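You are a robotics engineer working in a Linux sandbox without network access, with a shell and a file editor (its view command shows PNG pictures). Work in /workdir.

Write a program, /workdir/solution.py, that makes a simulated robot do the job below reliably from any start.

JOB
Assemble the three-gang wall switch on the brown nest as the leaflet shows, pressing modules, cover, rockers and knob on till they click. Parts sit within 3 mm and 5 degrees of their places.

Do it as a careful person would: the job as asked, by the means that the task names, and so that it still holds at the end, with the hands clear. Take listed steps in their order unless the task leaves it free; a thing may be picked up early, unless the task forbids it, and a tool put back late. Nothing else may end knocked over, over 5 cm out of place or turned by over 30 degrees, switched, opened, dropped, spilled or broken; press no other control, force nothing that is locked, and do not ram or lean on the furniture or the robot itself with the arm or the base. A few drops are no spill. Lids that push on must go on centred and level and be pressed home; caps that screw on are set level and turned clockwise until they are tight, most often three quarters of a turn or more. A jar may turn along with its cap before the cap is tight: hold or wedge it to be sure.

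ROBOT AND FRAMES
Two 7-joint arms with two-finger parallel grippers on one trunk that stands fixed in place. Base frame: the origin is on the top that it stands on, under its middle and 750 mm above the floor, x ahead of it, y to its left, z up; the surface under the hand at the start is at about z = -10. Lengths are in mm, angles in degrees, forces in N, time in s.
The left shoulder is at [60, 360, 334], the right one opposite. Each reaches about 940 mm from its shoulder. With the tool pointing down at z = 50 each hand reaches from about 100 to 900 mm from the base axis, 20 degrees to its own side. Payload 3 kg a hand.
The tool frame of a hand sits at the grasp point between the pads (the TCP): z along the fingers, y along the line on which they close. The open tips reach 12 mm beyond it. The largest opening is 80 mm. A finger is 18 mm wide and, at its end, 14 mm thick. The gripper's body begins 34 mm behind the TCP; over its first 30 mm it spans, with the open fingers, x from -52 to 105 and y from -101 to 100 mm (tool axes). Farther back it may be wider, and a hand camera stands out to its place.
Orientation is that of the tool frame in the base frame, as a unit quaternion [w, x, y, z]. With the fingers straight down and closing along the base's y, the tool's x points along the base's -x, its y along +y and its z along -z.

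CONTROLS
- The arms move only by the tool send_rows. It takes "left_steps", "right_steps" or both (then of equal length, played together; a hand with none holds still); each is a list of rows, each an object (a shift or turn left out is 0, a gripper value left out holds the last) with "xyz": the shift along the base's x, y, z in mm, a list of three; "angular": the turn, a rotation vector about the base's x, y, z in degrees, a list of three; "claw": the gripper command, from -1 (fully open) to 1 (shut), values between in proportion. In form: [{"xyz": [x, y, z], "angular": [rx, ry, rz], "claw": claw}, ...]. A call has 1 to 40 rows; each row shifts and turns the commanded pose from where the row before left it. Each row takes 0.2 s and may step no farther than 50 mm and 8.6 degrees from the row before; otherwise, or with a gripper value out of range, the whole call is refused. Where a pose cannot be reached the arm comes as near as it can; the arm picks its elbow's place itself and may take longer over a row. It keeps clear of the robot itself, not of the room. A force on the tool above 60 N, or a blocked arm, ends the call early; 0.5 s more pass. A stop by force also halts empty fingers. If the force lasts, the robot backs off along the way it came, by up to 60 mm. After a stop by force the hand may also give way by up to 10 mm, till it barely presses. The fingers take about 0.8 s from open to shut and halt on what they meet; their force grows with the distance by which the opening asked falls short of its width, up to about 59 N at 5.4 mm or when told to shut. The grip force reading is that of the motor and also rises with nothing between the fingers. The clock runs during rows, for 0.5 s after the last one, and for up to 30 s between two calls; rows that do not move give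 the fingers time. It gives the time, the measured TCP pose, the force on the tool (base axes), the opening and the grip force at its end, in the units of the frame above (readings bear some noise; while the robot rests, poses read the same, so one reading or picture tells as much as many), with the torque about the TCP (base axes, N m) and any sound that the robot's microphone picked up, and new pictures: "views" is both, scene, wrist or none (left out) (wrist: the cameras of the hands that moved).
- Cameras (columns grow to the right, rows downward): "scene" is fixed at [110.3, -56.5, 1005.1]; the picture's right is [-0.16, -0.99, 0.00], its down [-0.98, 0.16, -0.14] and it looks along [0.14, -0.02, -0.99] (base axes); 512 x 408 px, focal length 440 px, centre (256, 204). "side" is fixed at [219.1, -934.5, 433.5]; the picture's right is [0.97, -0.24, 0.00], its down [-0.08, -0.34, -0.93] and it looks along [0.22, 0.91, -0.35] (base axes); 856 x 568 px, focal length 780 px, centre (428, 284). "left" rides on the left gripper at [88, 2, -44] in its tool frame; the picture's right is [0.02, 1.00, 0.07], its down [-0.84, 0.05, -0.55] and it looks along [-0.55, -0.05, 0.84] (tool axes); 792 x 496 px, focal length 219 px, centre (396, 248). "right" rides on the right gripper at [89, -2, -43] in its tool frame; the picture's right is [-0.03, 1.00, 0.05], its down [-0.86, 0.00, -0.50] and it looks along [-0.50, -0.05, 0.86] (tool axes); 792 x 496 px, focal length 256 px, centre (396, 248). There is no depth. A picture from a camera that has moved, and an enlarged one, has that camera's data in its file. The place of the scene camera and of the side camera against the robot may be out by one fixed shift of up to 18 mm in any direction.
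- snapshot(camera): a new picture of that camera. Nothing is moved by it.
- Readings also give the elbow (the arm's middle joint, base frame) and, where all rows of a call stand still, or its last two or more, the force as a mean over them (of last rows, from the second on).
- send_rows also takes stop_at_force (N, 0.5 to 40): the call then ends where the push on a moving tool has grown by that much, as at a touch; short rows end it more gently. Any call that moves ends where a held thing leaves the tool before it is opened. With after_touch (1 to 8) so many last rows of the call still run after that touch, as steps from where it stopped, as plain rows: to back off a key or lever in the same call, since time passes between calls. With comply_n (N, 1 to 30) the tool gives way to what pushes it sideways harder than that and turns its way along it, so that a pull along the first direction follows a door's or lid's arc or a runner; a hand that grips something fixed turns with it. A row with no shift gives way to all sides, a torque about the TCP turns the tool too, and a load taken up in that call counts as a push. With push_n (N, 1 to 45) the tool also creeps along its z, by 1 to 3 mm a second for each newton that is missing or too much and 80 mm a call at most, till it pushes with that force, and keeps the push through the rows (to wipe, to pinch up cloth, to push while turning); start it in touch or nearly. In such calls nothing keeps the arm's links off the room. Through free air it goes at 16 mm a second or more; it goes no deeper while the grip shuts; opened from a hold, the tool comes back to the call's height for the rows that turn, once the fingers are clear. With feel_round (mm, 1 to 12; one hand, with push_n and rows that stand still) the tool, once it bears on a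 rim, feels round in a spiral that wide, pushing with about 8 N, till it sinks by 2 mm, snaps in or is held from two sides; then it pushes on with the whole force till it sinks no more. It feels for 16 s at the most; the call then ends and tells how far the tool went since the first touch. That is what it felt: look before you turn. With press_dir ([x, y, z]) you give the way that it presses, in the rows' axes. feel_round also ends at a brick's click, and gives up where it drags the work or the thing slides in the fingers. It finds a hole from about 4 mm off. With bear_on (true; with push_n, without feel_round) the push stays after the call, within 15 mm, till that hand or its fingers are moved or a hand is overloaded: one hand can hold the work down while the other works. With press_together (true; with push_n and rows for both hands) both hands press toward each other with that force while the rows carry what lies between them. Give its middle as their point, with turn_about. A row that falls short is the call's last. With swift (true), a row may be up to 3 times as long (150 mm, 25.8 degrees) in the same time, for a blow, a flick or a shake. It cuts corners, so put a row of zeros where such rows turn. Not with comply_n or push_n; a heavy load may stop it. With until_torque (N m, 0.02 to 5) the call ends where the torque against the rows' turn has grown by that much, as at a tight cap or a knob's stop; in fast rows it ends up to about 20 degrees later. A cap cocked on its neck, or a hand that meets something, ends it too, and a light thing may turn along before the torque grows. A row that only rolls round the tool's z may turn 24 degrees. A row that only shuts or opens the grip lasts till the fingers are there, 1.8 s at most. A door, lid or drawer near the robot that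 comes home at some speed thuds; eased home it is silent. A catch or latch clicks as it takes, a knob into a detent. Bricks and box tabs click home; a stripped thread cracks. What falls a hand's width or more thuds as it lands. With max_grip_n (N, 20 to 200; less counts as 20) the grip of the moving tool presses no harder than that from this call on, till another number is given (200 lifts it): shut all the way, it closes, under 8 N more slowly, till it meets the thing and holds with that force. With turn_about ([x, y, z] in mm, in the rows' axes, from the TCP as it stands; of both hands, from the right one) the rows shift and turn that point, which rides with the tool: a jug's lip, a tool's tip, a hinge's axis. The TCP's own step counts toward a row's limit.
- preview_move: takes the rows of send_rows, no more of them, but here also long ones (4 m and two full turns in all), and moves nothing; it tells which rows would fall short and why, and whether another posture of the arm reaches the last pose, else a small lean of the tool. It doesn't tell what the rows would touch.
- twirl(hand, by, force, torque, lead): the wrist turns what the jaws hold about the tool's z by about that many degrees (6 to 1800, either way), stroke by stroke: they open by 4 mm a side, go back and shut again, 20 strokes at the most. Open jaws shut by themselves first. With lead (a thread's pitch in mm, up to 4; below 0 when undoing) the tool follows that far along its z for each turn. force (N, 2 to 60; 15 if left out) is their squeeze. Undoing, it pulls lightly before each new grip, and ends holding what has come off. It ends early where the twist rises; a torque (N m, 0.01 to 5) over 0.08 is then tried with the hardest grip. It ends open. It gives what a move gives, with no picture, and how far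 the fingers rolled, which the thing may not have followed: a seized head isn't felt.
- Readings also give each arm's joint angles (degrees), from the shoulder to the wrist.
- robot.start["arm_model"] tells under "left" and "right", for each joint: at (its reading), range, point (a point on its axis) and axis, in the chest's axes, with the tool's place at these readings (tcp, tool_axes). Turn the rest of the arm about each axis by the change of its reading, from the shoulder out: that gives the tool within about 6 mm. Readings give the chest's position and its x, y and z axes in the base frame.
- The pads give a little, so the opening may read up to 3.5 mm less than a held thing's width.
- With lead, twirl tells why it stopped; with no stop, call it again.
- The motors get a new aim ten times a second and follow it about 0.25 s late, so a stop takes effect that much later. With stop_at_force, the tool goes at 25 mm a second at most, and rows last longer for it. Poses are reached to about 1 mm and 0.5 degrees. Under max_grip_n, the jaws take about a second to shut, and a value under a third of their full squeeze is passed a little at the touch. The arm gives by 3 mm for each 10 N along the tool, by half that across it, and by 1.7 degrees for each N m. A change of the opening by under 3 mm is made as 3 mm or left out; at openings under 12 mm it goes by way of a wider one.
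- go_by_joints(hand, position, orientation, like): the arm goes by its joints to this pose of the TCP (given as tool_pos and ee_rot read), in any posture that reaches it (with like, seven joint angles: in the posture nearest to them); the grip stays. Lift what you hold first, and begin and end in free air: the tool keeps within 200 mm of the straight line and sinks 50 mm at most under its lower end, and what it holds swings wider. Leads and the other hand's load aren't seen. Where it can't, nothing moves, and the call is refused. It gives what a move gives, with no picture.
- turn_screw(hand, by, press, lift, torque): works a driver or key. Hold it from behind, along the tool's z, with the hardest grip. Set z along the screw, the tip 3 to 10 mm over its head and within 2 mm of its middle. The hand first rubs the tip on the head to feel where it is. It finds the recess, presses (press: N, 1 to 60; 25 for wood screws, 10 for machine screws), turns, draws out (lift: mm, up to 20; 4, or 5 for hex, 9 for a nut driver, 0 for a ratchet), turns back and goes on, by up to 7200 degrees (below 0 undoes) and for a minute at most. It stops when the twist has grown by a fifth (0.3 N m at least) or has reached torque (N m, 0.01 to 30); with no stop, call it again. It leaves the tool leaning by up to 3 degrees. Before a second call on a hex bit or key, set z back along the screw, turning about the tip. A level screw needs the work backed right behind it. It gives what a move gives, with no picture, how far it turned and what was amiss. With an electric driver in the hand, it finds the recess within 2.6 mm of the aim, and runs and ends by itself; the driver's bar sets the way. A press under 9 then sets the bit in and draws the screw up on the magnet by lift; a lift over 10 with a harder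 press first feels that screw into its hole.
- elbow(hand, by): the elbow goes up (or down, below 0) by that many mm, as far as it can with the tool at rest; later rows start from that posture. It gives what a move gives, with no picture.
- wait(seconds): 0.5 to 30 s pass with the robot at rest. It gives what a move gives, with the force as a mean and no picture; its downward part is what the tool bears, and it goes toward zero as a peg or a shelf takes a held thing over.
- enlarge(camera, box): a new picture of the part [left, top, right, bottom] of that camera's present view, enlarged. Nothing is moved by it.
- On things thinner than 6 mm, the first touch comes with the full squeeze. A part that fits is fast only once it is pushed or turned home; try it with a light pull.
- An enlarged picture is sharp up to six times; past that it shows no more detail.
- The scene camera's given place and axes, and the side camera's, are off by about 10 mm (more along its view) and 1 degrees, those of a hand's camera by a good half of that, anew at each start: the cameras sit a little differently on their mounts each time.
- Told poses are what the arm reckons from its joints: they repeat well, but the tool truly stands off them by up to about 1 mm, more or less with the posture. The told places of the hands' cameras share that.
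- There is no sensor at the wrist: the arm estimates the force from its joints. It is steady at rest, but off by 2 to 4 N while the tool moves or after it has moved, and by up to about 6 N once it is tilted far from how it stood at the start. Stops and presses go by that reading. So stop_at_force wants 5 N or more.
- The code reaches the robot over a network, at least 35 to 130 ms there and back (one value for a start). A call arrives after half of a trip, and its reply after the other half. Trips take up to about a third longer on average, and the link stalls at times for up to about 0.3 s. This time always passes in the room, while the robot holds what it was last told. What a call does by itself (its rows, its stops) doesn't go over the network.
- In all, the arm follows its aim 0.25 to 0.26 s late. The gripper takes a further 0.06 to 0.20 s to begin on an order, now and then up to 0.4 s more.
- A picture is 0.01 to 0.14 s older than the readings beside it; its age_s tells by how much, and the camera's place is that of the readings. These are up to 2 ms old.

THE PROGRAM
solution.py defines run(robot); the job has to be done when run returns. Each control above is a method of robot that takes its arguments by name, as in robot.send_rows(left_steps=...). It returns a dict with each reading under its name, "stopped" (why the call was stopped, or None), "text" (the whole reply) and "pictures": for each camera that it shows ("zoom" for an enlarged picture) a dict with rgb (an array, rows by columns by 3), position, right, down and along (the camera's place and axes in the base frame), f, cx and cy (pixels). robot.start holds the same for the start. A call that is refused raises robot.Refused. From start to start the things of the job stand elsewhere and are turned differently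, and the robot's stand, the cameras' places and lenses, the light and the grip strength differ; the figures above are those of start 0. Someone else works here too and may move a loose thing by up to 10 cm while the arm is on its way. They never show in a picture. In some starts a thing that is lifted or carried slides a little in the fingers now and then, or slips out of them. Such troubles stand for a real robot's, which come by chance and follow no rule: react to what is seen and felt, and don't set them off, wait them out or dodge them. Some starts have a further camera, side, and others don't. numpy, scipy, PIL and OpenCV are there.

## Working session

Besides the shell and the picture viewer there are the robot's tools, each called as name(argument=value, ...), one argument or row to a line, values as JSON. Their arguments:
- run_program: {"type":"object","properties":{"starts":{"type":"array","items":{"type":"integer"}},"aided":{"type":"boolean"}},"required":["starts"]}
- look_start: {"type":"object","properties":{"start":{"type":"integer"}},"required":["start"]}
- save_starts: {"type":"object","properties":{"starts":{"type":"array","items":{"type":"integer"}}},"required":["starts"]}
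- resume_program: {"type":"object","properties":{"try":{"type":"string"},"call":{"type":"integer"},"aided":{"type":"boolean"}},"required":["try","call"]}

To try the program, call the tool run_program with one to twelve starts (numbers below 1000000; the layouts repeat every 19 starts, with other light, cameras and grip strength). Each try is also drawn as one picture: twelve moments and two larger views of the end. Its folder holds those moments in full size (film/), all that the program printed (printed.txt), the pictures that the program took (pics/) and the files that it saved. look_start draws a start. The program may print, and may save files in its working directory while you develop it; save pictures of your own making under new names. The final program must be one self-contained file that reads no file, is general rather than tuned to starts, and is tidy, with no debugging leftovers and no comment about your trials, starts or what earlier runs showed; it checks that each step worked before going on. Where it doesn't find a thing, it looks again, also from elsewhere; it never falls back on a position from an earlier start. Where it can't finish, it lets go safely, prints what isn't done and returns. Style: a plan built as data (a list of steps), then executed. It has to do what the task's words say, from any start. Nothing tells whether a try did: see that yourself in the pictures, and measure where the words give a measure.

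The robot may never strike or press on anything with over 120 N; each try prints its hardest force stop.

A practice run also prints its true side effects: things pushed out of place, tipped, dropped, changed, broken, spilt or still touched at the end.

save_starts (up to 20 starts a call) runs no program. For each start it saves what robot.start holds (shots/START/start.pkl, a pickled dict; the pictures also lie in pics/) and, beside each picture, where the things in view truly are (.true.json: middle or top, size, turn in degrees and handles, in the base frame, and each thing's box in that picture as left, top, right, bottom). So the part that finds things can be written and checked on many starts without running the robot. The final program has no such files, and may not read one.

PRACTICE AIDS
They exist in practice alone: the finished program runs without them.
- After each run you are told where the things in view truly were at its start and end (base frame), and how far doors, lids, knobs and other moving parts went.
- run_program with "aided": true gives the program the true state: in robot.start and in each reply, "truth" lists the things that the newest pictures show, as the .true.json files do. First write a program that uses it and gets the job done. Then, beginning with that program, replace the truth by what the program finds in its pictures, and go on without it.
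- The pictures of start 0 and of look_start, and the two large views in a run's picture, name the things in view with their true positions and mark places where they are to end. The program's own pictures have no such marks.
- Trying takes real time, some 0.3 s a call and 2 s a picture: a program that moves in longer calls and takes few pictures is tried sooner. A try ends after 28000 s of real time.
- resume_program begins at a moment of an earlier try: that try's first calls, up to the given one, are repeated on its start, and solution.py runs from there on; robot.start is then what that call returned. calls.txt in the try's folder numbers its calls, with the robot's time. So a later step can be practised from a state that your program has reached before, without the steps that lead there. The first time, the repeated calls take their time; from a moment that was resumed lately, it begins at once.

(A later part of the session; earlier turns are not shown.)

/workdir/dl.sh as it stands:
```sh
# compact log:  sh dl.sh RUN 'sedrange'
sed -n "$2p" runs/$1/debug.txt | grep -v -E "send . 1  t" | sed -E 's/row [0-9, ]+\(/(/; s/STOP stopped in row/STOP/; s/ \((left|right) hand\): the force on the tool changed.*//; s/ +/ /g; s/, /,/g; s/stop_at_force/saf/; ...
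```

run_program(
  starts=[1,3,4,5,6,8],
  aided=true,
)

```text
start 1: the program ran to its end; ended at 676 s after 543 calls; force stops 0; side effects: none; picture: runs/033_start1/film.png
truly, at the start (base frame, mm): grid frame middle [264.0, 208.0, 6.0], turned -87.0 degrees; light switch module middle [301.0, -232.0, 2.0], turned -170.0 degrees; dimmer module middle [531.0, -249.0, 2.0], turned 7.0 degrees; heater switch module middle [172.0, -296.0, 2.0], turned -30.0 degrees; cover frame middle [174.0, 33.0, -3.0], turned -50.0 degrees; white rocker middle [270.0, -68.0, -4.0], turned -19.0 degrees; red rocker middle [108.0, -131.0, -4.0], turned -78.0 degrees; dimmer knob middle [438.0, -195.0, -2.0], turned 125.0 degrees; boxed wall switch middle [691.0, -330.0, 90.0], turned -129.0 degrees; boxed wall switch middle [693.0, -331.0, 50.0], turned -132.0 degrees; switch leaflet middle [569.0, 30.0, 123.0], turned -89.0 degrees; boxed wall switch middle [695.0, -333.0, 11.0], turned -135.0 degrees; switch bench bin middle [605.0, 427.0, 22.0], turned -71.0 degrees
truly, at the end (base frame, mm): grid frame middle [334.0, 41.0, 26.0], turned -87.0 degrees; light switch module middle [333.0, 63.0, 24.0], turned 93.0 degrees; dimmer module middle [334.0, 41.0, 29.0], turned 93.0 degrees; heater switch module middle [335.0, 20.0, 24.0], turned -87.0 degrees; cover frame middle [334.0, 41.0, 29.0], turned -87.0 degrees; white rocker middle [333.0, 63.0, 37.0], turned -87.0 degrees; red rocker middle [335.0, 20.0, 37.0], turned -87.0 degrees; dimmer knob middle [334.0, 41.0, 44.0], turned 176.0 degrees
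ldh wkr table -8.2 size 0.929 grid:R dimm:R~ dimm:R snap12 heat:R~ heat:R snap24 ligh:R snap19 cove:R snap33 red :R snap39 whit:R snap39 knob:R snap7 | 557 s

start 3: the program ran to its end; ended at 649 s after 577 calls; force stops 0; side effects: none; picture: runs/033_start3/film.png
truly, at the start (base frame, mm): grid frame middle [285.0, 180.0, 5.0], turned -89.0 degrees; light switch module middle [385.0, -210.0, 1.0], turned -162.0 degrees; dimmer module middle [267.0, -181.0, 1.0], turned 14.0 degrees; heater switch module middle [359.0, -117.0, 1.0], turned -12.0 degrees; cover frame middle [179.0, 111.0, -4.0], turned -116.0 degrees; white rocker middle [432.0, -143.0, -5.0], turned 162.0 degrees; red rocker middle [271.0, -374.0, -5.0], turned -48.0 degrees; dimmer knob middle [165.0, -208.0, -2.0], turned 32.0 degrees; boxed wall switch middle [676.0, -408.0, 93.0], turned -128.0 degrees; switch leaflet middle [644.0, 2.0, 123.0], turned -86.0 degrees; boxed wall switch middle [678.0, -410.0, 52.0], turned -131.0 degrees; boxed wall switch middle [679.0, -411.0, 11.0], turned -134.0 degrees; switch bench bin middle [623.0, 368.0, 21.0], turned -79.0 degrees
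truly, at the end (base frame, mm): grid frame middle [347.0, 11.0, 25.0], turned -89.0 degrees; light switch module middle [347.0, 32.0, 23.0], turned 91.0 degrees; dimmer module middle [348.0, 11.0, 28.0], turned 91.0 degrees; heater switch module middle [348.0, -10.0, 23.0], turned 91.0 degrees; cover frame middle [347.0, 11.0, 29.0], turned -89.0 degrees; white rocker middle [347.0, 32.0, 36.0], turned 91.0 degrees; red rocker middle [348.0, -10.0, 36.0], turned -89.0 degrees; dimmer knob middle [348.0, 11.0, 43.0], turned 28.0 degrees
ldh wkr table -9.0 size 0.921 grid:R dimm:R snap28 heat:R~ heat:R snap31 ligh:R snap30 cove:R snap10 red :R snap10 whit:R snap13 !it is not where it was knob:L snap39 | 548 s

start 4: the program ran to its end; ended at 752 s after 611 calls; force stops 0; side effects: none; picture: runs/033_start4/film.png
truly, at the start (base frame, mm): grid frame middle [267.0, 53.0, 14.0], turned -85.0 degrees; light switch module middle [86.0, -87.0, 10.0], turned -115.0 degrees; dimmer module middle [365.0, -9.0, 10.0], turned 1.0 degrees; heater switch module middle [379.0, -259.0, 10.0], turned 87.0 degrees; cover frame middle [387.0, 90.0, 4.0], turned 50.0 degrees; white rocker middle [434.0, -110.0, 4.0], turned -143.0 degrees; red rocker middle [178.0, -157.0, 4.0], turned 137.0 degrees; dimmer knob middle [299.0, -391.0, 6.0], turned 168.0 degrees; switch leaflet middle [629.0, -59.0, 132.0], turned -90.0 degrees; switch bench bin middle [561.0, 278.0, 29.0], turned -140.0 degrees; boxed wall switch middle [701.0, -418.0, 90.0], turned -140.0 degrees; boxed wall switch middle [702.0, -420.0, 54.0], turned -143.0 degrees; boxed wall switch middle [703.0, -422.0, 17.0], turned -146.0 degrees
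truly, at the end (base frame, mm): grid frame middle [342.0, -111.0, 35.0], turned -85.0 degrees; light switch module middle [341.0, -89.0, 33.0], turned 96.0 degrees; dimmer module middle [343.0, -111.0, 38.0], turned 95.0 degrees; heater switch module middle [345.0, -133.0, 33.0], turned 95.0 degrees; cover frame middle [342.0, -111.0, 39.0], turned 95.0 degrees; white rocker middle [341.0, -89.0, 46.0], turned -85.0 degrees; red rocker middle [345.0, -133.0, 46.0], turned 95.0 degrees; dimmer knob middle [343.0, -111.0, 54.0], turned -166.0 degrees
ldh wkr table -1.1 size 0.976 !it is not where it was grid:R dimm:R snap21 noswing heat:R snap14 ligh:R~ !it is not where it was ligh:R~ ligh:R snap13 cove:R snap36 red :L snap6 whit:L snap3 noswingx3 nogo knob:L snap20 | 600 s

start 5: the program ran to its end; ended at 580 s after 420 calls; force stops 0; side effects: none; picture: runs/033_start5/film.png
truly, at the start (base frame, mm): grid frame middle [282.0, 128.0, 14.0], turned -90.0 degrees; light switch module middle [359.0, -324.0, 9.0], turned -70.0 degrees; dimmer module middle [280.0, -135.0, 10.0], turned -158.0 degrees; heater switch module middle [233.0, -88.0, 9.0], turned -67.0 degrees; cover frame middle [469.0, 213.0, 4.0], turned 101.0 degrees; white rocker middle [464.0, -257.0, 3.0], turned 154.0 degrees; red rocker middle [449.0, -333.0, 3.0], turned 133.0 degrees; dimmer knob middle [494.0, -111.0, 6.0], turned -156.0 degrees; switch leaflet middle [628.0, -110.0, 137.0], turned -91.0 degrees; boxed wall switch middle [664.0, -467.0, 97.0], turned -72.0 degrees; switch bench bin middle [626.0, 302.0, 29.0], turned -65.0 degrees; boxed wall switch middle [666.0, -467.0, 58.0], turned -75.0 degrees; boxed wall switch middle [668.0, -466.0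, 19.0], turned -78.0 degrees
truly, at the end (base frame, mm): grid frame middle [343.0, -42.0, 34.0], turned -90.0 degrees; light switch module middle [266.0, 137.0, 15.0], turned -59.0 degrees; dimmer module middle [343.0, -42.0, 37.0], turned 90.0 degrees; heater switch module middle [343.0, -64.0, 32.0], turned -90.0 degrees; cover frame middle [469.0, 213.0, 4.0], turned 101.0 degrees; white rocker middle [464.0, -257.0, 3.0], turned 154.0 degrees; red rocker middle [449.0, -333.0, 3.0], turned 133.0 degrees; dimmer knob middle [494.0, -111.0, 6.0], turned -156.0 degrees
ldh wkr table -0.8 size 0.950 grid:R dimm:R~ dimm:R snap29 heat:R~ heat:R snap20 ligh:R !SLIP !it is not where it was !Stopped because the light module was not found. Not fitted: cover frame, light module, red rocker, knob, white rocker. | 553 s

start 6: the program ran to its end; ended at 290 s after 253 calls; force stops 0; side effects: none; picture: runs/033_start6/film.png
truly, at the start (base frame, mm): grid frame middle [207.0, 181.0, 5.0], turned -84.0 degrees; light switch module middle [180.0, -111.0, 1.0], turned -88.0 degrees; dimmer module middle [394.0, -204.0, 1.0], turned -23.0 degrees; heater switch module middle [249.0, -358.0, 1.0], turned 154.0 degrees; cover frame middle [356.0, 150.0, -4.0], turned -169.0 degrees; white rocker middle [307.0, -266.0, -5.0], turned 148.0 degrees; red rocker middle [79.0, -187.0, -5.0], turned 9.0 degrees; dimmer knob middle [172.0, 18.0, -3.0], turned -74.0 degrees; boxed wall switch middle [602.0, -418.0, 85.0], turned -112.0 degrees; switch leaflet middle [557.0, -55.0, 125.0], turned -93.0 degrees; boxed wall switch middle [604.0, -419.0, 47.0], turned -115.0 degrees; switch bench bin middle [606.0, 342.0, 20.0], turned -100.0 degrees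; boxed wall switch middle [606.0, -420.0, 9.0], turned -118.0 degrees
truly, at the end (base frame, mm): grid frame middle [274.0, 5.0, 26.0], turned -90.0 degrees; light switch module middle [180.0, -111.0, 1.0], turned -88.0 degrees; dimmer module middle [274.0, 5.0, 30.0], turned 90.0 degrees; heater switch module middle [273.0, -18.0, 38.0], turned 89.0 degrees; cover frame middle [356.0, 150.0, -4.0], turned -169.0 degrees; white rocker middle [307.0, -266.0, -5.0], turned 148.0 degrees; red rocker middle [79.0, -187.0, -5.0], turned 9.0 degrees; dimmer knob middle [172.0, 18.0, -3.0], turned -74.0 degrees
ldh wkr table -10.4 size 0.992 grid:R dimm:R snap11 heat:R !the work on the nest does not look as it should heat:R !no hand can take it from where it liesx22 !Stopped because the heater module could not be fitted. Not fitted: cover frame, heater module, light module, red rocker, knob, white rocker. | 257 s

start 8: the program ran to its end; ended at 1080 s after 852 calls; force stops 2, the hardest at 79 N; side effects: none; picture: runs/033_start8/film.png
truly, at the start (base frame, mm): grid frame middle [290.0, 150.0, 13.0], turned -87.0 degrees; light switch module middle [255.0, -178.0, 9.0], turned -3.0 degrees; dimmer module middle [378.0, -241.0, 9.0], turned -113.0 degrees; heater switch module middle [282.0, -325.0, 9.0], turned -123.0 degrees; cover frame middle [419.0, 130.0, 4.0], turned -128.0 degrees; white rocker middle [447.0, -90.0, 3.0], turned -71.0 degrees; red rocker middle [433.0, -368.0, 3.0], turned 64.0 degrees; dimmer knob middle [217.0, -58.0, 5.0], turned 29.0 degrees; switch leaflet middle [649.0, -31.0, 141.0], turned -89.0 degrees; boxed wall switch middle [655.0, -386.0, 92.0], turned -99.0 degrees; boxed wall switch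 middle [657.0, -386.0, 54.0], turned -102.0 degrees; switch bench bin middle [636.0, 350.0, 29.0], turned -88.0 degrees; boxed wall switch middle [659.0, -386.0, 17.0], turned -105.0 degrees; strip leaflet middle [979.0, 11.0, 141.0], turned 93.0 degrees
truly, at the end (base frame, mm): 
ldh wkr table -1.0 size 0.937 grid:R dimm:R !SLIP !it is not where it was dimm:R !SLIP !it is not where it was dimm:R snap27 heat:L snap29 ligh:R snap32 cove:R !SLIP cove:R~x4 !SLIP cove:R~x2 thud0 !SLIP cove:R~x8 !SLIP cove:R~x6 cove:L~x3 !Stopped because the cover frame could not be fitted. Not fitted: cover frame, red rocker, knob, white rocker. | 768 s
```

```bash
cd /workdir && sh dl.sh 033_start6 '/DONE dimmer/,/no hand can/' 150 | head -70; cat lv.py
```

```text
 173 DONE dimmer
 174 go_b r 0 t191 [256.5,-364.4,67.7] F [3.6,-0.1,-0.6] w 14.6 q [ -6 9 -4 160 14 59 3] 
 175 r 2 t192 [255.9,-363.9,42.7] F [0.7,0.4,-0.4] w 14.6 
 175 MOVE heater right seat cost 3.9 w48 take [ 256.5 -364.1 4.9] yaw-26 tilt48 put [273.9 -15. 34.5] yaw-90 tilt-39
 175 r 2 t193 [256.2,-363.9,42.8] F [0.5,0.1,-0.4] w 53.5 
 176 <genexpr> heater v49 0.77 fit#122 q0.79 [ 252.4 -359.7 1.7] yaw-26.3 tilt86.9 d [1.7 1.5 0.8]
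 176 <genexpr> heater v49 0.77
 177 r 2 t195 [257.7,-362.5,31.0] F [1.8,-0.2,-0.9] w 53.5 
 178 r 7 saf: 7 t197 [258.3,-362.6,5.6] F [2.9,0.2,-0.4] w 53.5 
 178 r 2 t198 [258.4,-362.5,5.7] F [2.7,0.3,-0.2] w 47.0 
 179 r 3 t200 [259.2,-362.0,55.9] F [1.3,0.5,-2.5] w 47.0 
 181 go_b r 0 t202 [302.4,-304.7,65.8] F [1.1,0.5,-1.6] w 47.0 q [ 10 13 -1 152 8 60 -46] 
 182 go_b r 0 t204 [326.6,-222.2,79.9] F [2.4,1.3,-3.2] w 47.0 q [ 27 14 1 144 -1 64 -95] 
 184 go_b r 0 t206 [319.8,-121.8,99.5] F [2.3,1.1,-2.8] w 47.0 q [ 46 16 0 137 -8 67 -144] 
 186 go_b r 0 t208 [273.6,-14.8,124.7] F [1.1,1.1,-0.9] w 47.0 q [ 60 17 4 129 -17 71 -193] 
 187 r 3 t209 [274.3,-15.5,75.0] F [2.5,1.9,-2.3] w 47.0 
 188 fit#125 v50 heater q0.60 [-0.3 -0.1 -0.1 0.9 1.3 0.4 0. ]
 188 fit#126 v50 dimmer q0.35 [ 0.2 -0.6 0.2 0. 0. 0. 0. ]
 188 PRINT heater: the work on the nest does not look as it should; trying again
 190 r 2 t211 [274.8,-15.5,114.7] F [0.9,1.6,-1.9] w 47.0 
 191 go_b r 0 t213 [321.6,-127.0,106.7] F [0.5,3.1,-2.3] w 47.0 q [ 41 14 5 138 -10 68 -144] 
 193 go_b r 0 t216 [326.4,-228.3,101.0] F [1.3,1.6,-2.3] w 46.8 q [ 25 10 2 146 -2 66 -94] 
 195 go_b r 0 t218 [301.4,-309.5,96.7] F [1.8,2.0,-2.9] w 46.8 q [ 10 6 -2 154 6 64 -46] 
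 196 go_b r 0 t220 [258.2,-362.6,93.7] F [3.0,-0.1,-0.5] w 46.8 q [ 2 2 -12 162 14 62 4] 
 197 r 4 t221 [257.7,-362.0,18.3] F [2.0,-0.8,-0.3] w 46.8 
 199 r 7 saf: 9 t224 [259.1,-362.9,7.4] F [2.1,-1.8,1.0] w 46.8 STOP stopped in
 200 r 2 t225 [258.1,-362.6,7.1] F [1.8,-1.9,0.0] w 52.6 
 200 r 2 t226 [258.0,-362.6,37.1] F [1.6,-1.8,-1.5] w 52.6 
 200 r 2 t227 [258.0,-362.5,37.2] F [1.6,-1.9,-1.4] w 55.7 
 201 r 2 t228 [257.7,-362.3,57.3] F [1.5,-0.6,-0.4] w 55.7 
 202 go_b r 0 t230 [259.1,-362.7,44.8] F [3.0,-0.1,1.0] w 55.7 q [-18 14 7 159 13 54 5] 
 202 r 2 t231 [259.1,-362.7,44.9] F [3.0,0.0,1.0] w 55.7 
 202 MOVE heater right seat cost 3.9 w47 take [ 259.1 -363. 6.9] yaw-27 tilt48 put [273.9 -15.3 34.4] yaw-90 tilt-39
 203 r 2 t232 [258.6,-363.5,44.6] F [3.1,0.3,1.0] w 52.6 
 203 <genexpr> heater v51 0.78 fit#127 q0.79 [ 251.1 -358.9 2.2] yaw-26.6 tilt86.7 d [-2.3 1.2 -1. ]
 203 <genexpr> heater v51 0.77 fit#129 q0.79 [ 251.3 -359. 2.3] yaw-26.5 tilt84.8 d [ 0. -0. 0.]
 204 r 2 t234 [257.5,-361.9,31.8] F [3.0,0.5,0.3] w 52.6 
 205 r 7 saf: 7 t236 [257.0,-361.9,5.4] F [1.9,0.0,-0.1] w 52.6 
 206 r 2 t238 [257.1,-361.8,5.4] F [2.0,0.2,0.0] w 47.0 
 207 r 3 t239 [257.2,-361.7,56.4] F [1.3,0.7,-1.0] w 46.8 
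 209 go_b r 0 t241 [302.4,-304.9,69.5] F [2.1,0.0,-1.9] w 46.8 q [ 2 12 7 152 6 60 -45] 
 211 go_b r 0 t243 [327.9,-222.7,89.1] F [1.0,0.8,-2.6] w 46.8 q [ 22 13 5 145 -2 65 -95] 
 212 go_b r 0 t245 [321.1,-122.1,116.1] F [1.5,0.7,-2.7] w 46.8 q [ 41 13 6 137 -10 70 -144] 
 214 go_b r 0 t247 [273.5,-15.6,150.1] F [0.6,2.0,-1.9] w 46.8 q [ 60 14 5 129 -17 74 -194] 
 215 r 4 t249 [274.4,-16.0,74.5] F [1.0,1.7,-0.8] w 46.8 
 216 fit#130 v52 heater q0.62 [-4.9 -0.1 4.6 0.1 -3.5 0.3 0. ]
 216 fit#131 v52 dimmer q0.37 [ 0.5 -0.5 0.3 0. 0. 0. 0. ]
 218 r 2 t250 [274.5,-10.0,75.4] F [1.1,0.7,-2.2] w 46.8 
 220 r 5 saf: 8 t252 [274.4,-8.7,56.3] F [1.6,0.7,-2.0] w 46.8 
 220 fit#132 v53 heater q0.62 [ 0.3 -0.1 -0.1 -0.3 1.8 -0.2 0. ]
 220 fit#133 v53 dimmer q0.44 [0.1 0.3 0.3 0. 0. 0.2 0. ]
 222 r 2 t253 [274.6,-10.2,56.4] F [1.1,0.3,-2.6] w 46.8 
 223 r 1 saf: 8 t254 [274.7,-10.0,56.3] F [1.2,0.3,-2.6] w 46.8 
 224 fit#134 v54 heater q0.50 [ 0.2 0. -0.2 -0.2 -2.1 -0.2 0. ]
 224 fit#135 v54 dimmer q0.48 [-0. -0.1 0.2 0. 0. 0. 0. ]
 225 r 2 t255 [274.9,-10.4,57.7] F [1.0,0.1,-2.3] w 46.8 
 226 r 1 saf: 8 t256 [274.7,-10.4,57.4] F [1.4,0.3,-2.1] w 46.8 
 227 fit#136 v55 heater q0.62 [-0.3 0.1 0.2 0.1 1.9 -0.1 0. ]
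 227 fit#137 v55 dimmer q0.42 [-0.1 -0.1 -0.3 0. 0. -0. 0. ]
 228 r 2 t257 [273.9,-9.6,56.9] F [2.1,0.4,-1.9] w 46.8 
 229 r 1 saf: 8 t258 [275.1,-10.0,57.0] F [1.1,1.3,-2.3] w 46.8 
 230 fit#138 v56 heater q0.52 [-0. -0. -0.1 -0.1 -1.2 -0.1 0. ]
 230 fit#139 v56 dimmer q0.43 [ 0.1 0. 0.1 0. 0. -0. 0. ]
 235 r 4 t263 [275.2,-9.5,55.4] F [0.4,1.1,-2.4] w 46.8 
 237 r 4 t265 [275.1,-9.6,54.1] F [0.7,1.2,-2.5] w 46.8 
 238 r 4 t266 [275.4,-9.7,51.7] F [0.5,0.9,-2.5] w 46.8 
 240 r 4 t268 [275.2,-9.6,51.0] F [0.6,1.0,-2.7] w 46.8 
 242 r 4 t269 [275.1,-9.5,50.6] F [0.1,0.4,-0.3] w 46.8 
 243 r 4 t270 [274.9,-9.5,50.3] F [-0.3,-0.9,4.0] w 46.8 
 246 r 4 t272 [274.8,-9.4,50.2] F [-0.4,-0.5,3.6] w 46.8 
"""viewer: python3 lv.py RUN f12 v30 ...  -> v/l.png"""
from dev import *
def load(run):
    d=glob.glob('/workdir/runs/'+run+'*')[0] if not run.startswith('/') else run
    L=pickle.load(open(d+'/log.pkl','rb'));L['dir']=d;return L
TH=make_things()
def shape_of(n):
    if n in TH: return TH[n].shape
    if n=='stand': return stand_shape()
    if n=='leaflet': return leaflet_shape()
    return globals()[n]
def getview(L,i,screens=None):
    v=L['views'][i];V=View(cv2.imdecode(v['jpg'],1),v['pose'],v['focal'],v['centre'],[],v['cast'],v['mat'])
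    V.screens=[(shape_of(n),p) for n,p in screens] if screens else [(s,v['tool']@p) for p in finger_poses(v['width']) for s in(FINGER,KNUCKLE)]+[(PALM,v['tool'])]
    V.tool=v['tool'];V.width=v['width'];return V
def getfit(L,k):
    f=L['fits'][k];return getview(L,f['view'],f['screens']),shape_of(f['name']),f
def label(im,t):
    im=np.ascontiguousarray(im);cv2.putText(im,t,(4,16),0,.55,(0,0,0),3);cv2.putText(im,t,(4,16),0,.55,(255,255,0),1);return im
def sheet(ims,out='v/l.png',cols=None,w=None):
    cols=cols or (1 if len(ims)==1 else 2 if len(ims)<=4 else 3 if len(ims)<=9 else 4);w=w or min(792,1400//cols);h=int(w*496/792)
    S=np.zeros((h*-(-len(ims)//cols),w*cols,3),np.uint8)
    for i,(im,t) in enumerate(ims):
        s=min(w/im.shape[1],h/im.shape[0]);im=label(cv2.resize(im,None,fx=s,fy=s,interpolation=cv2.INTER_AREA)[:h,:w],t)
        S[i//cols*h:i//cols*h+im.shape[0],i%cols*w:i%cols*w+im.shape[1]]=im
    cv2.imwrite('/workdir/'+out,S[...,::-1])
if __name__=='__main__':
    ims=[]
    for a in sys.argv[1:]:
        if a[0] not in 'fvs': L=load(a);continue
        k=int(a[1:])
        if a[0]=='v': ims.append((getview(L,k).rgb,a))
        else:
            V,sh,f=getfit(L,k);ims.append((overlay(V,[(sh,f['pose' if a[0]=='f' else 'start'])],crop=False),'%s %s q%.2f'%(a,f['name'],f['q'])))
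    sheet(ims)
```

```bash
cd /workdir && sh dl.sh 033_start6 '/fit#139/,/no hand can/' 150 | tail -n +8; python3 lv.py 033_start6 f125 f126 s130 f130 f138 v57; cat src/c_fit.py
```

```text
 246 r 4 t272 [274.8,-9.4,50.2] F [-0.4,-0.5,3.6] w 46.8 
 248 r 2 t273 [274.7,-9.5,50.3] F [0.7,0.9,-2.7] w 52.6 
 249 r 2 t274 [274.5,-10.6,77.9] F [0.8,0.0,-3.1] w 52.6 
 250 fit#140 v57 heater q0.23 [ 0.7 -0. 0.1 0. 0. -0.2 0. ]
 250 fit#141 v57 heater q0.90 [ 0. 0.2 -2.7 16.4 -0.1 0. 0. ]
 250 fit#142 v57 heater q0.61 [-2.4 1.4 2.9 8.2 -8.3 0.5 0. ]
 250 fit#143 v57 heater q0.61 [-2.5 1. -1.9 8.1 -8.8 0.8 0. ]
 250 fit#144 v57 dimmer q0.43 [-0.3 0.7 0.3 0. 0. -0.2 0. ]
 250 PRINT heater: no hand can take it from where it lies; trying again
# ----------------------------------------------------------------------------------------------
# Fitting shapes to pictures
# ----------------------------------------------------------------------------------------------


class View:
    """A picture with its camera's pose (x right, y down, z ahead), the shapes that screen parts of it,
    its colour cast and the tint that the mat has in it."""

    def __init__(self, rgb, pose, focal, centre, screens=(), cast=0.0, mat=None):
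        self.rgb, self.pose, self.focal, self.cast, self.mat = rgb, pose, focal, cast, mat
        self.centre, self.screens = np.array(centre, float), list(screens)
        self.size = np.array(rgb.shape[1::-1])
        self.slopes = {}

    def project(self, points):
        seen = apply(inv(self.pose), points)
        return self.centre + self.focal * seen[..., :2] / np.maximum(seen[..., 2:], 1e-3)

    def rays(self, pixels):
        flat = (np.asarray(pixels, float) - self.centre) / self.focal
        return np.concatenate([flat, np.ones_like(flat[..., :1])], -1) @ self.pose[:3, :3].T

    def on_level(self, pixels, z):
        rays = self.rays(pixels)
        return self.pose[:3, 3] + rays * (z - self.pose[2, 3]) / np.minimum(rays[..., 2:], -1e-3)

    def pixels_per_mm(self, point):
        return self.focal / max(apply(inv(self.pose), point)[2], 1.0)

    def contains(self, pixels, margin=0):
        return np.all((pixels >= margin) & (pixels <= self.size - 1 - margin), -1)

    def hidden(self, points, screens):
        covered = np.zeros(len(points), bool)
        for shape, pose in screens:
            origin = apply(inv(pose), self.pose[:3, 3])
            rays = apply(inv(pose), points) - origin
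            near = norm(np.cross(rays, shape.middle - origin)) < shape.radius * norm(rays)
            if near.any():
                covered[near] |= shape.cast(origin, rays[near])[0] < 1 - 0.3 / norm(rays[near])
        return covered

    @cached_property
    def smooth(self):
        return cv2.GaussianBlur(self.rgb.astype(np.float32), (0, 0), np.clip(self.focal / 800, 0.6, 1.5))

    def tones(self, pixels):
        """Red over green, blue over green and lightness, as logarithms, less the camera's cast."""
        columns, rows = np.moveaxis(np.clip(pixels + 0.5, 0, self.size - 1).astype(int), -1, 0)
        red, green, blue = np.moveaxis(np.log(self.smooth[rows, columns] + 4), -1, 0)
        return np.stack([red - green, blue - green, (red + green + blue) / 3], -1) - self.cast

    def slope(self, blur):
        """The colour steps along the picture's columns and rows, at this blur in pixels."""
        if blur not in self.slopes:
            tone = np.log(cv2.GaussianBlur(self.rgb.astype(np.float32), (0, 0), 0.7) + 20)
            tone = cv2.GaussianBlur(tone, (0, 0), blur)
            gain = np.hypot(blur, 1.0) * 2.5 / 8
            self.slopes[blur] = [gain * cv2.Sobel(tone, cv2.CV_32F, *axis) for axis in ((1, 0), (0, 1))]
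        return self.slopes[blur]


def render(view, shape, pose, pixels):
    """The index of the shape's solid that each pixel shows, or -1."""
    back = inv(pose)
    origin, rays = apply(back, view.pose[:3, 3]), view.rays(pixels) @ back[:3, :3].T
    near = norm(np.cross(rays, shape.middle - origin)) < shape.radius * norm(rays)
    solids = np.full(near.shape, -1)
    if near.any():
        depth, solid = shape.cast(origin, rays[near])
        solids[near] = np.where(np.isfinite(depth), solid, -1)
    return solids


def sample(image, pixels):
    pixels = pixels.astype(np.float32)
    return cv2.remap(image, pixels[..., 0], pixels[..., 1], cv2.INTER_LINEAR)


class EdgeProbe:
    """The edges that one view shows across the visible edges of a shape at a supposed pose."""

    def __init__(self, view, shape, pose, reach, grain):
        self.view = view
        points, tangents, normals = shape.edge_samples
        facing = np.einsum("nij,nj->ni", normals, apply(inv(pose), view.pose[:3, 3]) - points) > 0
        rim = facing[:, 0] != facing[:, 1]
        bend = np.einsum("ni,ni->n", normals[:, 0], normals[:, 1])
        world = apply(pose, points)
        use = (rim | (bend < 0.9)) & view.contains(view.project(world), 4)
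        others = [screen for screen in view.screens if screen[0] is not shape]
        use[use] = ~view.hidden(world[use], [(shape, pose), *others])
        self.index = np.flatnonzero(use)
        self.points = points[use]
        if not use.any():
            return
        self.pixels = view.project(world[use])
        along = view.project(apply(pose, self.points + 0.1 * tangents[use])) - self.pixels
        self.scale = view.pixels_per_mm(apply(pose, shape.middle))
        self.weight = np.clip(norm(along) / (0.1 * self.scale), 0.05, 1)
        along /= norm(along)[:, None] + 1e-9
        self.across = along[:, ::-1] * [1, -1]
        sides = [render(view, shape, pose, self.pixels + side * self.scale * self.across) for side in (-0.2, 0.2)]
        self.weight *= np.where(np.minimum(*sides) < 0, 1.0, 0.4)
        blur = max(0.7, round(2 * grain * self.scale) / 2)
        pace = max(0.5, blur / 2)
        count = int(reach * self.scale / pace) + 3
        self.pace = pace / self.scale
        self.offsets = np.arange(-count, count + 1) * self.pace
        line = self.pixels[:, None] + self.scale * self.offsets[:, None] * self.across[:, None]
        taps = np.linspace(-0.4, 0.4, 5) * shape.spacing * self.scale
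        dx, dy = (np.mean([sample(image, line + tap * along[:, None]) for tap in taps], 0)
                  for image in view.slope(blur))
        step, skew = (norm(dx * way[:, None, :1] + dy * way[:, None, 1:]) for way in (self.across, along))
        before, after = np.roll(step, 1, 1), np.roll(step, -1, 1)
        peak = (step > before) & (step >= after)
        peak[:, [0, -1]] = False
        strength = step ** 2 / (step ** 2 + 0.12 ** 2) * np.clip(1 - 4 * (skew / (step + 1e-6)) ** 2, 0, 1)
        self.strength = np.where(peak, strength, 0)
        bow = np.minimum(before - 2 * step + after, -1e-6)
        self.places = self.offsets + self.pace * np.clip((before - after) / (2 * bow), -0.5, 0.5)

    def moves(self, pose):
        """How far each sample moves across its edge if the shape has this pose."""
        pixels = self.view.project(apply(pose, self.points))
        return np.einsum("ni,ni->n", pixels - self.pixels, self.across) / self.scale

    def support(self, width):
        """For each sample and offset, how near and how clear the next edge is."""
        taps = np.arange(-int(3 * width / self.pace), int(3 * width / self.pace) + 1) * self.pace
        return np.exp(ndimage.grey_dilation(np.log(self.strength + 1e-3), mode="nearest",
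                                            structure=-0.5 * (taps[None] / width) ** 2))

    def nearest(self, moves, width):
        """The likeliest edge for each sample: its offset and its support."""
        support = self.strength * np.exp(-0.5 * ((self.places - moves[:, None]) / width) ** 2)
        best = (np.arange(len(moves)), support.argmax(1))
        return self.places[best], support[best]


def align(sights, spread, reach):
    """Finds the small correction that best lays shapes' edges onto the edges in pictures.

    sights: (view, shape, function from the correction to the shape's pose) for each shape seen.
    spread: how large each entry of the correction may be; reach: how far edges may be off, in mm.
    Returns the correction and the share of the edges that the pictures bear out.
    """
    return max((align_within(sights, np.array(spread, float), share, share * reach) for share in (0.25, 1)),
               key=lambda fit: fit[1])


def align_within(sights, spread, share, reach):
    """Searches that share of the spread at random, then refines the best correction in ever finer stages."""
    free = np.flatnonzero(spread)
    value, quality = np.zeros(len(spread)), 0.0
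    random = np.random.default_rng(0)
    for stage, span in enumerate((reach, max(reach / 3, 1.0), 1.0)):
        probes, slopes = [], []
        for view, shape, pose_at in sights:
            probe = EdgeProbe(view, shape, pose_at(value), span, min(span / 8, 0.1 + span / 25))
            if len(probe.points):
                probes.append(probe)
                slopes.append(np.stack([100 * probe.moves(pose_at(value + 0.01 * spread * unit))
                                        for unit in np.eye(len(spread))[free]], 1))
        if not probes:
            return value, 0.0
        slope, weight = np.vstack(slopes), np.concatenate([probe.weight for probe in probes])
        fine = max(0.2, 0.8 / max(probe.scale for probe in probes))
        change = np.zeros(len(free))
        if stage == 0:
            tries = np.vstack([change, random.uniform(-share, share, (int(4000 * share), len(free)))])
            for width, scatter in ((span / 5, 0.25), (span / 7, 0.15), (span / 10, 0.08), (span / 14, 0)):
                score = np.zeros(len(tries))
                for probe, part in zip(probes, slopes):
                    support = probe.support(max(width, fine)) * probe.weight[:, None]
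                    support[:, [0, -1]] = 0
                    cell = ((part @ tries.T - probe.offsets[0]) / probe.pace + 0.5).astype(int)
                    score += np.take_along_axis(support, cell.clip(0, support.shape[1] - 1), 1).sum(0)
                best = tries[np.argsort(-score)[:30]]
                change = best[0]
                tries = np.vstack([best, np.repeat(best, 50, 0)
                                   + random.normal(0, share * scatter, (1500, len(free)))])
        for width in np.geomspace(max(span / 8, 1.5 * fine), max(span / 16, fine), 6):
            found = [probe.nearest(part @ change, width) for probe, part in zip(probes, slopes)]
            places, support = (np.concatenate(column) for column in zip(*found))
            trust = slope.T * (weight * support / (4 * width ** 2))
            change = np.linalg.solve(trust @ slope + np.eye(len(free)),
                                     trust @ places - value[free] / spread[free])
            quality = weight @ support / weight.sum()
        value[free] += change * spread[free]
    return value, quality


def fit_pose(views, shape, pose, spread, reach):
    """The pose near the given one at which the views show the shape, and how well they do."""
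    value, quality = align([(view, shape, lambda by: nudge(pose, by)) for view in views], spread, reach)
    return nudge(pose, value), quality
```

View /workdir/v/l.png

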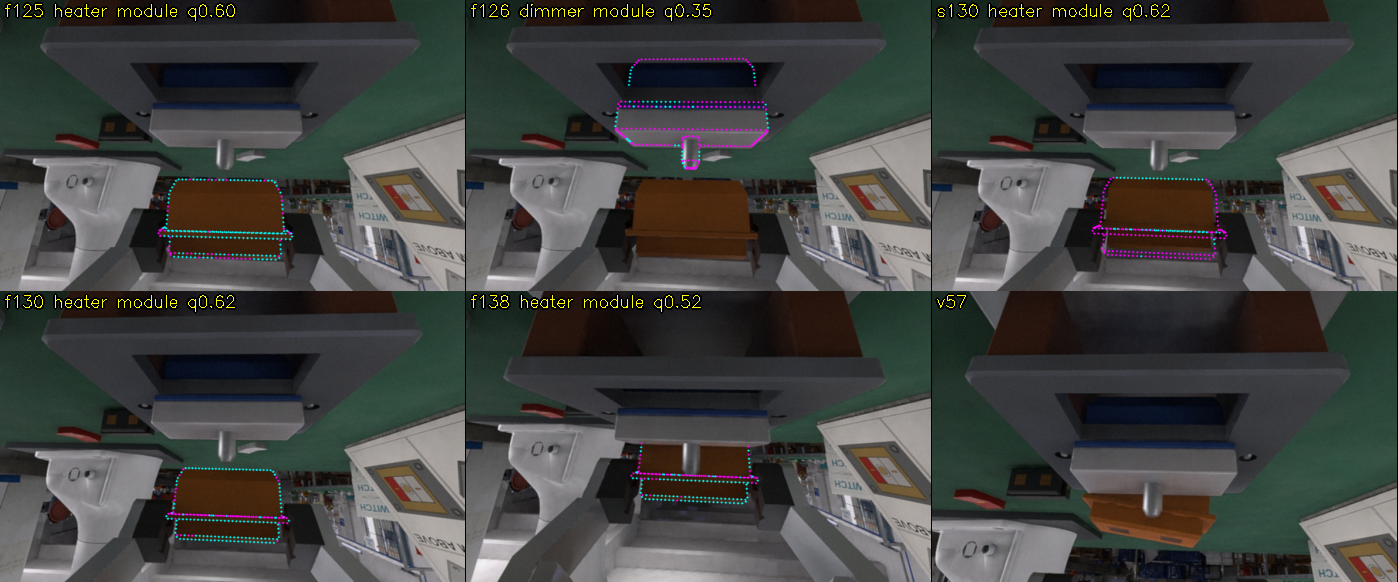

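```bash
cd /workdir && sh dl.sh 033_start5 '/DONE heater/,$' 140 | grep -v -E "go_b.*xx" | head -42; echo; grep -E "MOVE cover|PRINT|force on|thud" runs/033_start8/debug.txt | sed -E 's/ +/ /g' | cut -c1-135 | head -32
```

```text
 281 DONE heater
 282 r 2 t320 [342.8,-64.0,121.5] F [-0.3,-0.1,0.2] w 10.2 
 283 go_b r 0 t322 [377.3,-46.6,112.1] F [-0.3,-1.0,0.1] w 10.2 q [ -23 16 62 152 5 13 -155] 
 283 go_b r 0 t323 [429.8,-102.8,87.3] F [1.0,0.0,-1.7] w 10.2 q [ -3 17 42 151 50 0 -114] 
 284 go_b r 0 t325 [431.5,-216.6,67.5] F [0.9,-1.3,-0.5] w 10.2 q [ 13 18 23 151 83 -14 -63] 
 285 go_b r 0 t327 [354.9,-315.1,77.0] F [1.1,-0.9,-0.6] w 10.2 q [ 31 20 5 150 125 -27 -22] 
 285 r 2 t328 [355.2,-315.2,52.2] F [1.5,-2.3,0.4] w 10.2 
 285 MOVE light right seat cost 4.2 w46 take [ 355.2 -315.1 14.3] yaw-70 tilt-21 put [342.7 -15.5 41.7] yaw-270 tilt66
 286 r 2 t330 [355.2,-315.2,52.2] F [1.6,-2.3,0.4] w 51.4 
 287 <genexpr> light v57 0.56 fit#155 q0.71 [ 357.3 -320.1 9.2] yaw-249.9 tilt86.7 d [ 0.5 -0.3 -0.8]
 287 <genexpr> light v57 0.56
 288 r 2 t331 [355.3,-316.1,38.2] F [1.3,-3.0,2.1] w 51.4 
 289 r 7 saf: 7 t335 [355.4,-316.6,13.4] F [1.1,-2.8,3.0] w 51.3 
 290 r 2 t336 [356.4,-315.5,13.8] F [-1.0,-0.8,5.1] w 44.9 
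 291 r 4 t338 [355.5,-315.4,113.1] F [0.1,-0.6,-1.9] w 44.9 
 292 go_b r 0 t339 [478.3,-96.6,90.3] F [0.7,-1.9,-1.3] w 44.9 q [ 32 19 9 138 93 2 -30] 
 293 go_b r 0 t341 [394.1,76.1,90.9] F [0.5,-1.8,0.2] w 44.9 q [ 44 24 4 127 54 35 -26] 
 294 go_b r 0 t342 [353.9,89.6,88.0] F [1.0,-0.6,-0.5] w 30.0 q [ 48 26 2 123 41 46 -23] STOP stopped (right hand): the held thing left the 
 294 PRINT light: stopped (right hand): the held thing left the tool; the commanded pose is now the measured one; trying again
 295 go_b r 0 t345 [472.7,-55.9,88.9] F [0.9,0.1,-0.1] w 0.0 q [ 36 20 6 136 84 9 -25] 
 296 go_b r 0 t347 [355.3,-315.7,102.8] F [1.1,-0.3,-0.5] w 0.0 q [ 24 16 10 149 130 -30 -30] 
 297 r 4 t348 [356.3,-316.1,27.6] F [1.0,-2.1,-0.5] w 0.0 
 297 r 7 saf: 9 t350 [356.1,-316.1,13.7] F [-0.6,-2.7,0.4] w 0.0 
 298 r 2 t352 [356.0,-316.1,13.7] F [-0.4,-2.6,1.0] w 50.5 
 298 r 2 t353 [355.4,-315.8,43.3] F [-0.1,-0.9,0.2] w 50.5 
 299 r 2 t354 [355.6,-315.6,43.3] F [-0.1,-1.3,0.3] w 53.5 
 299 r 2 t355 [356.3,-315.4,63.6] F [-1.5,-1.8,-1.6] w 53.5 
 299 go_b r 0 t356 [355.7,-315.6,52.1] F [-1.2,-0.5,0.0] w 53.5 q [ 37 24 0 150 120 -23 -15] 
 300 r 2 t357 [356.3,-315.8,53.0] F [-1.2,-0.9,-0.5] w 53.5 
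 300 MOVE light right seat cost 4.3 w45 take [ 356. -315.8 14.5] yaw-70 tilt-21 put [342.7 -14.5 41.8] yaw-270 tilt66
 300 r 2 t358 [356.3,-315.8,52.9] F [-1.3,-0.9,-0.6] w 50.5 
 301 <genexpr> light v58 0.00 fit#158 q0.04 [ 357.7 -321.8 9.1] yaw-251.6 tilt86.8 d [-0. -1.3 0. ]
 301 <genexpr> light v58 0.00 fit#160 q0.05 [ 357.8 -318.1 10.1] yaw-250.5 tilt87.8 d [0.2 1.1 0.5]
 301 PRINT light: it is not where it was; trying again
 302 r 2 t360 [356.3,-315.8,52.9] F [-1.2,-0.9,-0.7] w 53.5 
 302 r 2 t361 [356.2,-316.2,72.8] F [0.4,-0.4,-1.6] w 53.5 
 303 go_b r 0 t363 [494.2,-205.1,99.4] F [0.4,-0.6,0.7] w 53.5 q [ 11 12 9 146 63 19 -8] 
 304 go_b r 0 t365 [414.6,-318.9,156.1] F [-1.0,0.1,-1.9] w 53.5 q [ -4 2 9 143 3 65 3] 
 305 r 2 t366 [414.8,-318.5,156.1] F [-0.6,-0.3,-2.1] w 53.5 
 307 go_b r 0 t368 [362.2,-268.1,246.5] F [0.3,-0.5,0.9] w 53.5 q [ 18 -23 11 155 -20 68 -41] 
 307 r 2 t370 [362.2,-268.0,246.4] F [0.5,-0.6,1.2] w 53.5 
 309 go_b r 0 t372 [354.0,-240.7,97.9] F [-0.9,-2.0,0.3] w 53.5 q [ 59 9 -20 152 -38 57 -21] 

 23 send r 21 {'stop_at_force': 6} t36 [485.3, -146.1, 11.3] F [0.7, -0.2, 0.8] w 28.8 q [ 23 28 3 139 -5 14 30] STOP stopped in row 6 
 116 PRINT dimmer module: stopped in row 4 (right hand): the held thing left the tool; the commanded pose is now the measured one; tryi
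 118 go_b r 0 t135 [379.9, -236.0, 33.4] F [-0.3, 0.5, 1.2] w 0.0 q [ 12 16 10 152 -34 33 -192] STOP stopped (right hand): the force on
 119 send r 10 {'stop_at_force': 9} t136 [380.2, -236.3, 33.4] F [-0.8, 0.9, 1.8] w 0.0 q [ 12 16 10 152 -34 33 -192] STOP stopped in r
 123 PRINT dimmer module: it is not where it was; trying again
 139 PRINT dimmer module: stopped in row 4 (right hand): the held thing left the tool; the commanded pose is now the measured one; tryi
 142 send r 1 t176 [388.2, -221.0, 33.9] F [1.1, 0.0, 0.6] w 0.8 STOP stopped in row 1 (right hand): the force on the tool passed its l
 142 send r 11 {'stop_at_force': 9} t178 [388.1, -221.1, 33.7] F [1.0, 0.1, 1.3] w 0.8 q [ 20 17 5 150 -26 33 -192] STOP stopped in row
 148 PRINT dimmer module: it is not where it was; trying again
 371 MOVE cover frame right seat cost 1.7 w17 take [393.5 149.9 16.4] yaw52 tilt0 put [325.7 -18.5 50.6] yaw-267 tilt0
 378 PRINT cover frame: stopped (right hand): the held thing left the tool; the commanded pose is now the measured one; trying again
 387 MOVE cover frame right DETOUR cost 28.5 w18 take [409.9 112.8 11.8] yaw-270 tilt-0 put [204.7 117. 11.7] yaw-270 tilt0
 402 MOVE cover frame right DETOUR cost 28.6 w17 take [204.9 117.4 11.8] yaw90 tilt0 put [396.6 285. 11.8] yaw90 tilt0
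 418 MOVE cover frame right DETOUR cost 28.6 w17 take [396.5 285.2 11.8] yaw90 tilt-0 put [ 388.6 -171. 11.8] yaw90 tilt0
 434 MOVE cover frame right DETOUR cost 28.8 w17 take [ 388.9 -170.3 11.8] yaw90 tilt0 put [387.3 307.3 11.8] yaw-225 tilt0
 442 PRINT cover frame: stopped (right hand): the held thing left the tool; the commanded pose is now the measured one; trying again
 453 MOVE cover frame right DETOUR cost 28.5 w18 take [385.9 299.4 11.8] yaw-225 tilt-0 put [ 379.5 -148.5 11.7] yaw-225 tilt0
 473 MOVE cover frame right DETOUR cost 28.8 w17 take [ 379.5 -149.5 11.8] yaw-45 tilt-0 put [365. 316.6 11.8] yaw0 tilt-0
 478 send r 4 t627 [380.0, -148.9, 113.3] F [0.0, 0.0, -0.6] w 8.4 thud STOP stopped in row 4 (right hand): the held thing left the too
 478 PRINT cover frame: stopped in row 4 (right hand): the held thing left the tool; the commanded pose is now the measured one; trying
 487 MOVE cover frame right DETOUR cost 28.7 w18 take [ 380.9 -145.6 11.8] yaw-44 tilt-0 put [365. 316.7 11.7] yaw0 tilt-0
 508 MOVE cover frame right DETOUR cost 28.6 w17 take [363.8 253.4 11.8] yaw-180 tilt0 put [413. 117.4 11.8] yaw-180 tilt0
 523 MOVE cover frame right DETOUR cost 28.6 w17 take [413.1 181.1 11.8] yaw-180 tilt0 put [173. 148.6 11.8] yaw-180 tilt0
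 538 MOVE cover frame right DETOUR cost 28.8 w17 take [173.5 149.2 11.8] yaw-180 tilt0 put [390.7 171.3 11.8] yaw-135 tilt0
 557 MOVE cover frame right DETOUR cost 28.6 w17 take [390. 172. 11.8] yaw45 tilt0 put [342.7 307.3 11.8] yaw45 tilt-0
 570 MOVE cover frame right DETOUR cost 28.7 w17 take [386.9 262.6 11.8] yaw45 tilt-0 put [ 379.3 -193.3 11.8] yaw45 tilt-0
 586 MOVE cover frame right DETOUR cost 29.1 w17 take [ 379.6 -192.6 11.8] yaw45 tilt0 put [ 357. -202.6 11.8] yaw0 tilt-0
 604 MOVE cover frame right DETOUR cost 29.3 w17 take [ 356.7 -201.5 11.8] yaw-180 tilt0 put [ 333. -330.6 11.8] yaw-180 tilt0
 612 PRINT cover frame: stopped (right hand): the held thing left the tool; the commanded pose is now the measured one; trying again
 621 MOVE cover frame right DETOUR cost 28.8 w17 take [ 489.4 -318.9 11.8] yaw6 tilt0 put [ 365. -474.7 11.7] yaw0 tilt0
 640 MOVE cover frame right DETOUR cost 29.2 w17 take [ 366.6 -474.5 11.8] yaw-0 tilt0 put [ 387.3 -465.3 11.8] yaw45 tilt0
 654 MOVE cover frame right DETOUR cost 29.1 w17 take [ 386.8 -465.9 11.8] yaw45 tilt-0 put [ 396.6 -443. 11.8] yaw90 tilt0
```

```bash
cd /workdir && sh dl.sh 033_start8 '/371 MOVE cover/,/402 MOVE/' 130 | head -30; sh dl.sh 033_start5 '/301 PRINT/,$' 130 | grep -E "light v" | sort -k5 -r | head -8
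```

```text
 371 MOVE cover frame right seat cost 1.7 w17 take [393.5 149.9 16.4] yaw52 tilt0 put [325.7 -18.5 50.6] yaw-267 tilt0
 372 r 2 t474 [393.2,150.9,54.2] F [-0.1,0.4,0.2] w 23.2 
 373 <genexpr> cover frame v72 0.65 fit#168 q0.90 [418.3 130.7 -0.4] yaw52.2 tilt0.2 d [-0.2 0.3 0.6]
 373 <genexpr> cover frame v72 0.65
 373 r 2 t476 [393.4,149.4,29.0] F [0.1,-0.4,-1.0] w 23.2 
 375 r 3 saf: 7 t480 [393.6,149.9,16.7] F [-0.7,0.5,-0.6] w 23.2 
 376 r 2 t481 [393.5,150.0,16.8] F [-0.7,0.4,-0.6] w 16.0 
 377 r 2 t482 [394.0,150.6,42.7] F [0.7,0.0,0.2] w 16.0 
 378 go_b r 0 t484 [346.0,21.2,112.4] F [0.4,-0.1,-0.6] w 0.0 q [ 53 12 0 142 0 26 -31] STOP stopped (right hand): the held thing 
 378 PRINT cover frame: stopped (right hand): the held thing left the tool; the commanded pose is now the measured one; trying aga
 379 go_b r 0 t487 [356.4,-12.4,138.2] F [0.0,0.6,1.3] w 0.0 q [ 28 7 19 143 23 35 11] 
 380 go_b r 0 t489 [364.7,-28.4,160.2] F [-1.6,0.5,1.5] w 0.0 q [ 1 4 39 144 44 41 54] 
 380 r 2 t490 [363.3,-29.5,158.4] F [-1.7,1.1,1.6] w 0.0 
 382 recognise cover frame v74 0.81 fit#172 q0.88 [378.2 112.7 9.4] yaw-269.8 tilt180.0 d [-0.3 1.3 0.1]
 386 go_b r 0 t495 [392.2,42.4,115.9] F [-1.0,0.5,-0.2] w 0.0 q [ 27 19 20 131 22 35 8] 
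 386 go_b r 0 t497 [409.9,113.1,49.8] F [0.1,0.1,-0.3] w 0.0 q [ 52 33 2 118 -2 29 -35] 
 387 r 2 t498 [409.8,113.0,49.9] F [0.2,0.0,-0.5] w 0.0 
 387 MOVE cover frame right DETOUR cost 28.5 w18 take [409.9 112.8 11.8] yaw-270 tilt-0 put [204.7 117. 11.7] yaw-270 tilt0
 387 r 2 t499 [409.8,112.9,49.9] F [0.2,0.0,-0.4] w 24.0 
 388 <genexpr> cover frame v75 0.60 fit#175 q0.91 [377.7 112.9 10. ] yaw-269.7 tilt179.9 d [-0.5 0.2 0.7]
 389 <genexpr> cover frame v75 0.61 fit#177 q0.91 [377.7 112.9 10. ] yaw-269.7 tilt179.9 d [-0. -0. 0.]
 389 r 2 t501 [409.3,112.8,28.2] F [0.5,-0.6,0.0] w 24.0 
 390 r 4 saf: 7 t502 [409.4,112.8,12.2] F [1.0,-0.1,0.0] w 24.0 
 391 r 2 t504 [409.4,112.7,12.3] F [1.0,-0.1,0.1] w 16.0 
 392 r 2 t505 [409.2,113.6,36.8] F [0.8,0.2,-0.9] w 16.0 
 394 go_b r 0 t506 [204.0,116.4,49.8] F [0.4,-0.1,1.4] w 16.0 q [ 70 24 2 137 -2 20 -15] 
 395 r 2 t508 [205.1,117.1,23.9] F [0.8,0.0,-0.8] w 16.0 
 395 fit#178 v76 cover frame q0.87 [0.1 0.1 0.4 0.7 0.2 0. 0. ]
 397 r 6 saf: 9 t510 [205.0,117.2,13.1] F [-0.4,1.0,1.6] w 16.0 
 398 r 2 t511 [205.1,116.9,12.1] F [-0.1,1.3,0.0] w 22.0 
 520 recognise light v106 0.39 fit#639 q0.62 [684.3 688.2 22. ] yaw-91.9 tilt158.0 d [ 0.5 0. -0.8]
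 374 recognise light v80 0.37 fit#162 q0.47 [25.1 46.5 7.5] yaw89.8 tilt180.0 d [-2.3 0.7 0. ]
 530 recognise light v108 0.34 fit#665 q0.49 [593.8 691.3 7.4] yaw-269.9 tilt156.8 d [-0.1 -0.1 0.6]
 505 recognise light v103 0.32 fit#600 q0.46 [602.8 687.6 36.7] yaw-269.8 tilt150.6 d [-0.1 -0.8 -0.7]
 491 recognise light v100 0.32 fit#568 q0.54 [598.9 686.5 11.3] yaw-93.0 tilt159.2 d [-0.2 -0.1 0.4]
 550 recognise light v111 0.31 fit#743 q0.47 [596.9 691.5 14.3] yaw-90.2 tilt155.8 d [-4. 0.5 8.9]
 500 recognise light v103 0.31 fit#569 q0.42 [612.2 688.5 37.6] yaw-269.9 tilt180.0 d [-2. 0.1 0.1]
 486 recognise light v100 0.27 fit#534 q0.44 [595. 685.9 15.6] yaw-269.7 tilt180.0 d [0.7 1.6 0. ]
```

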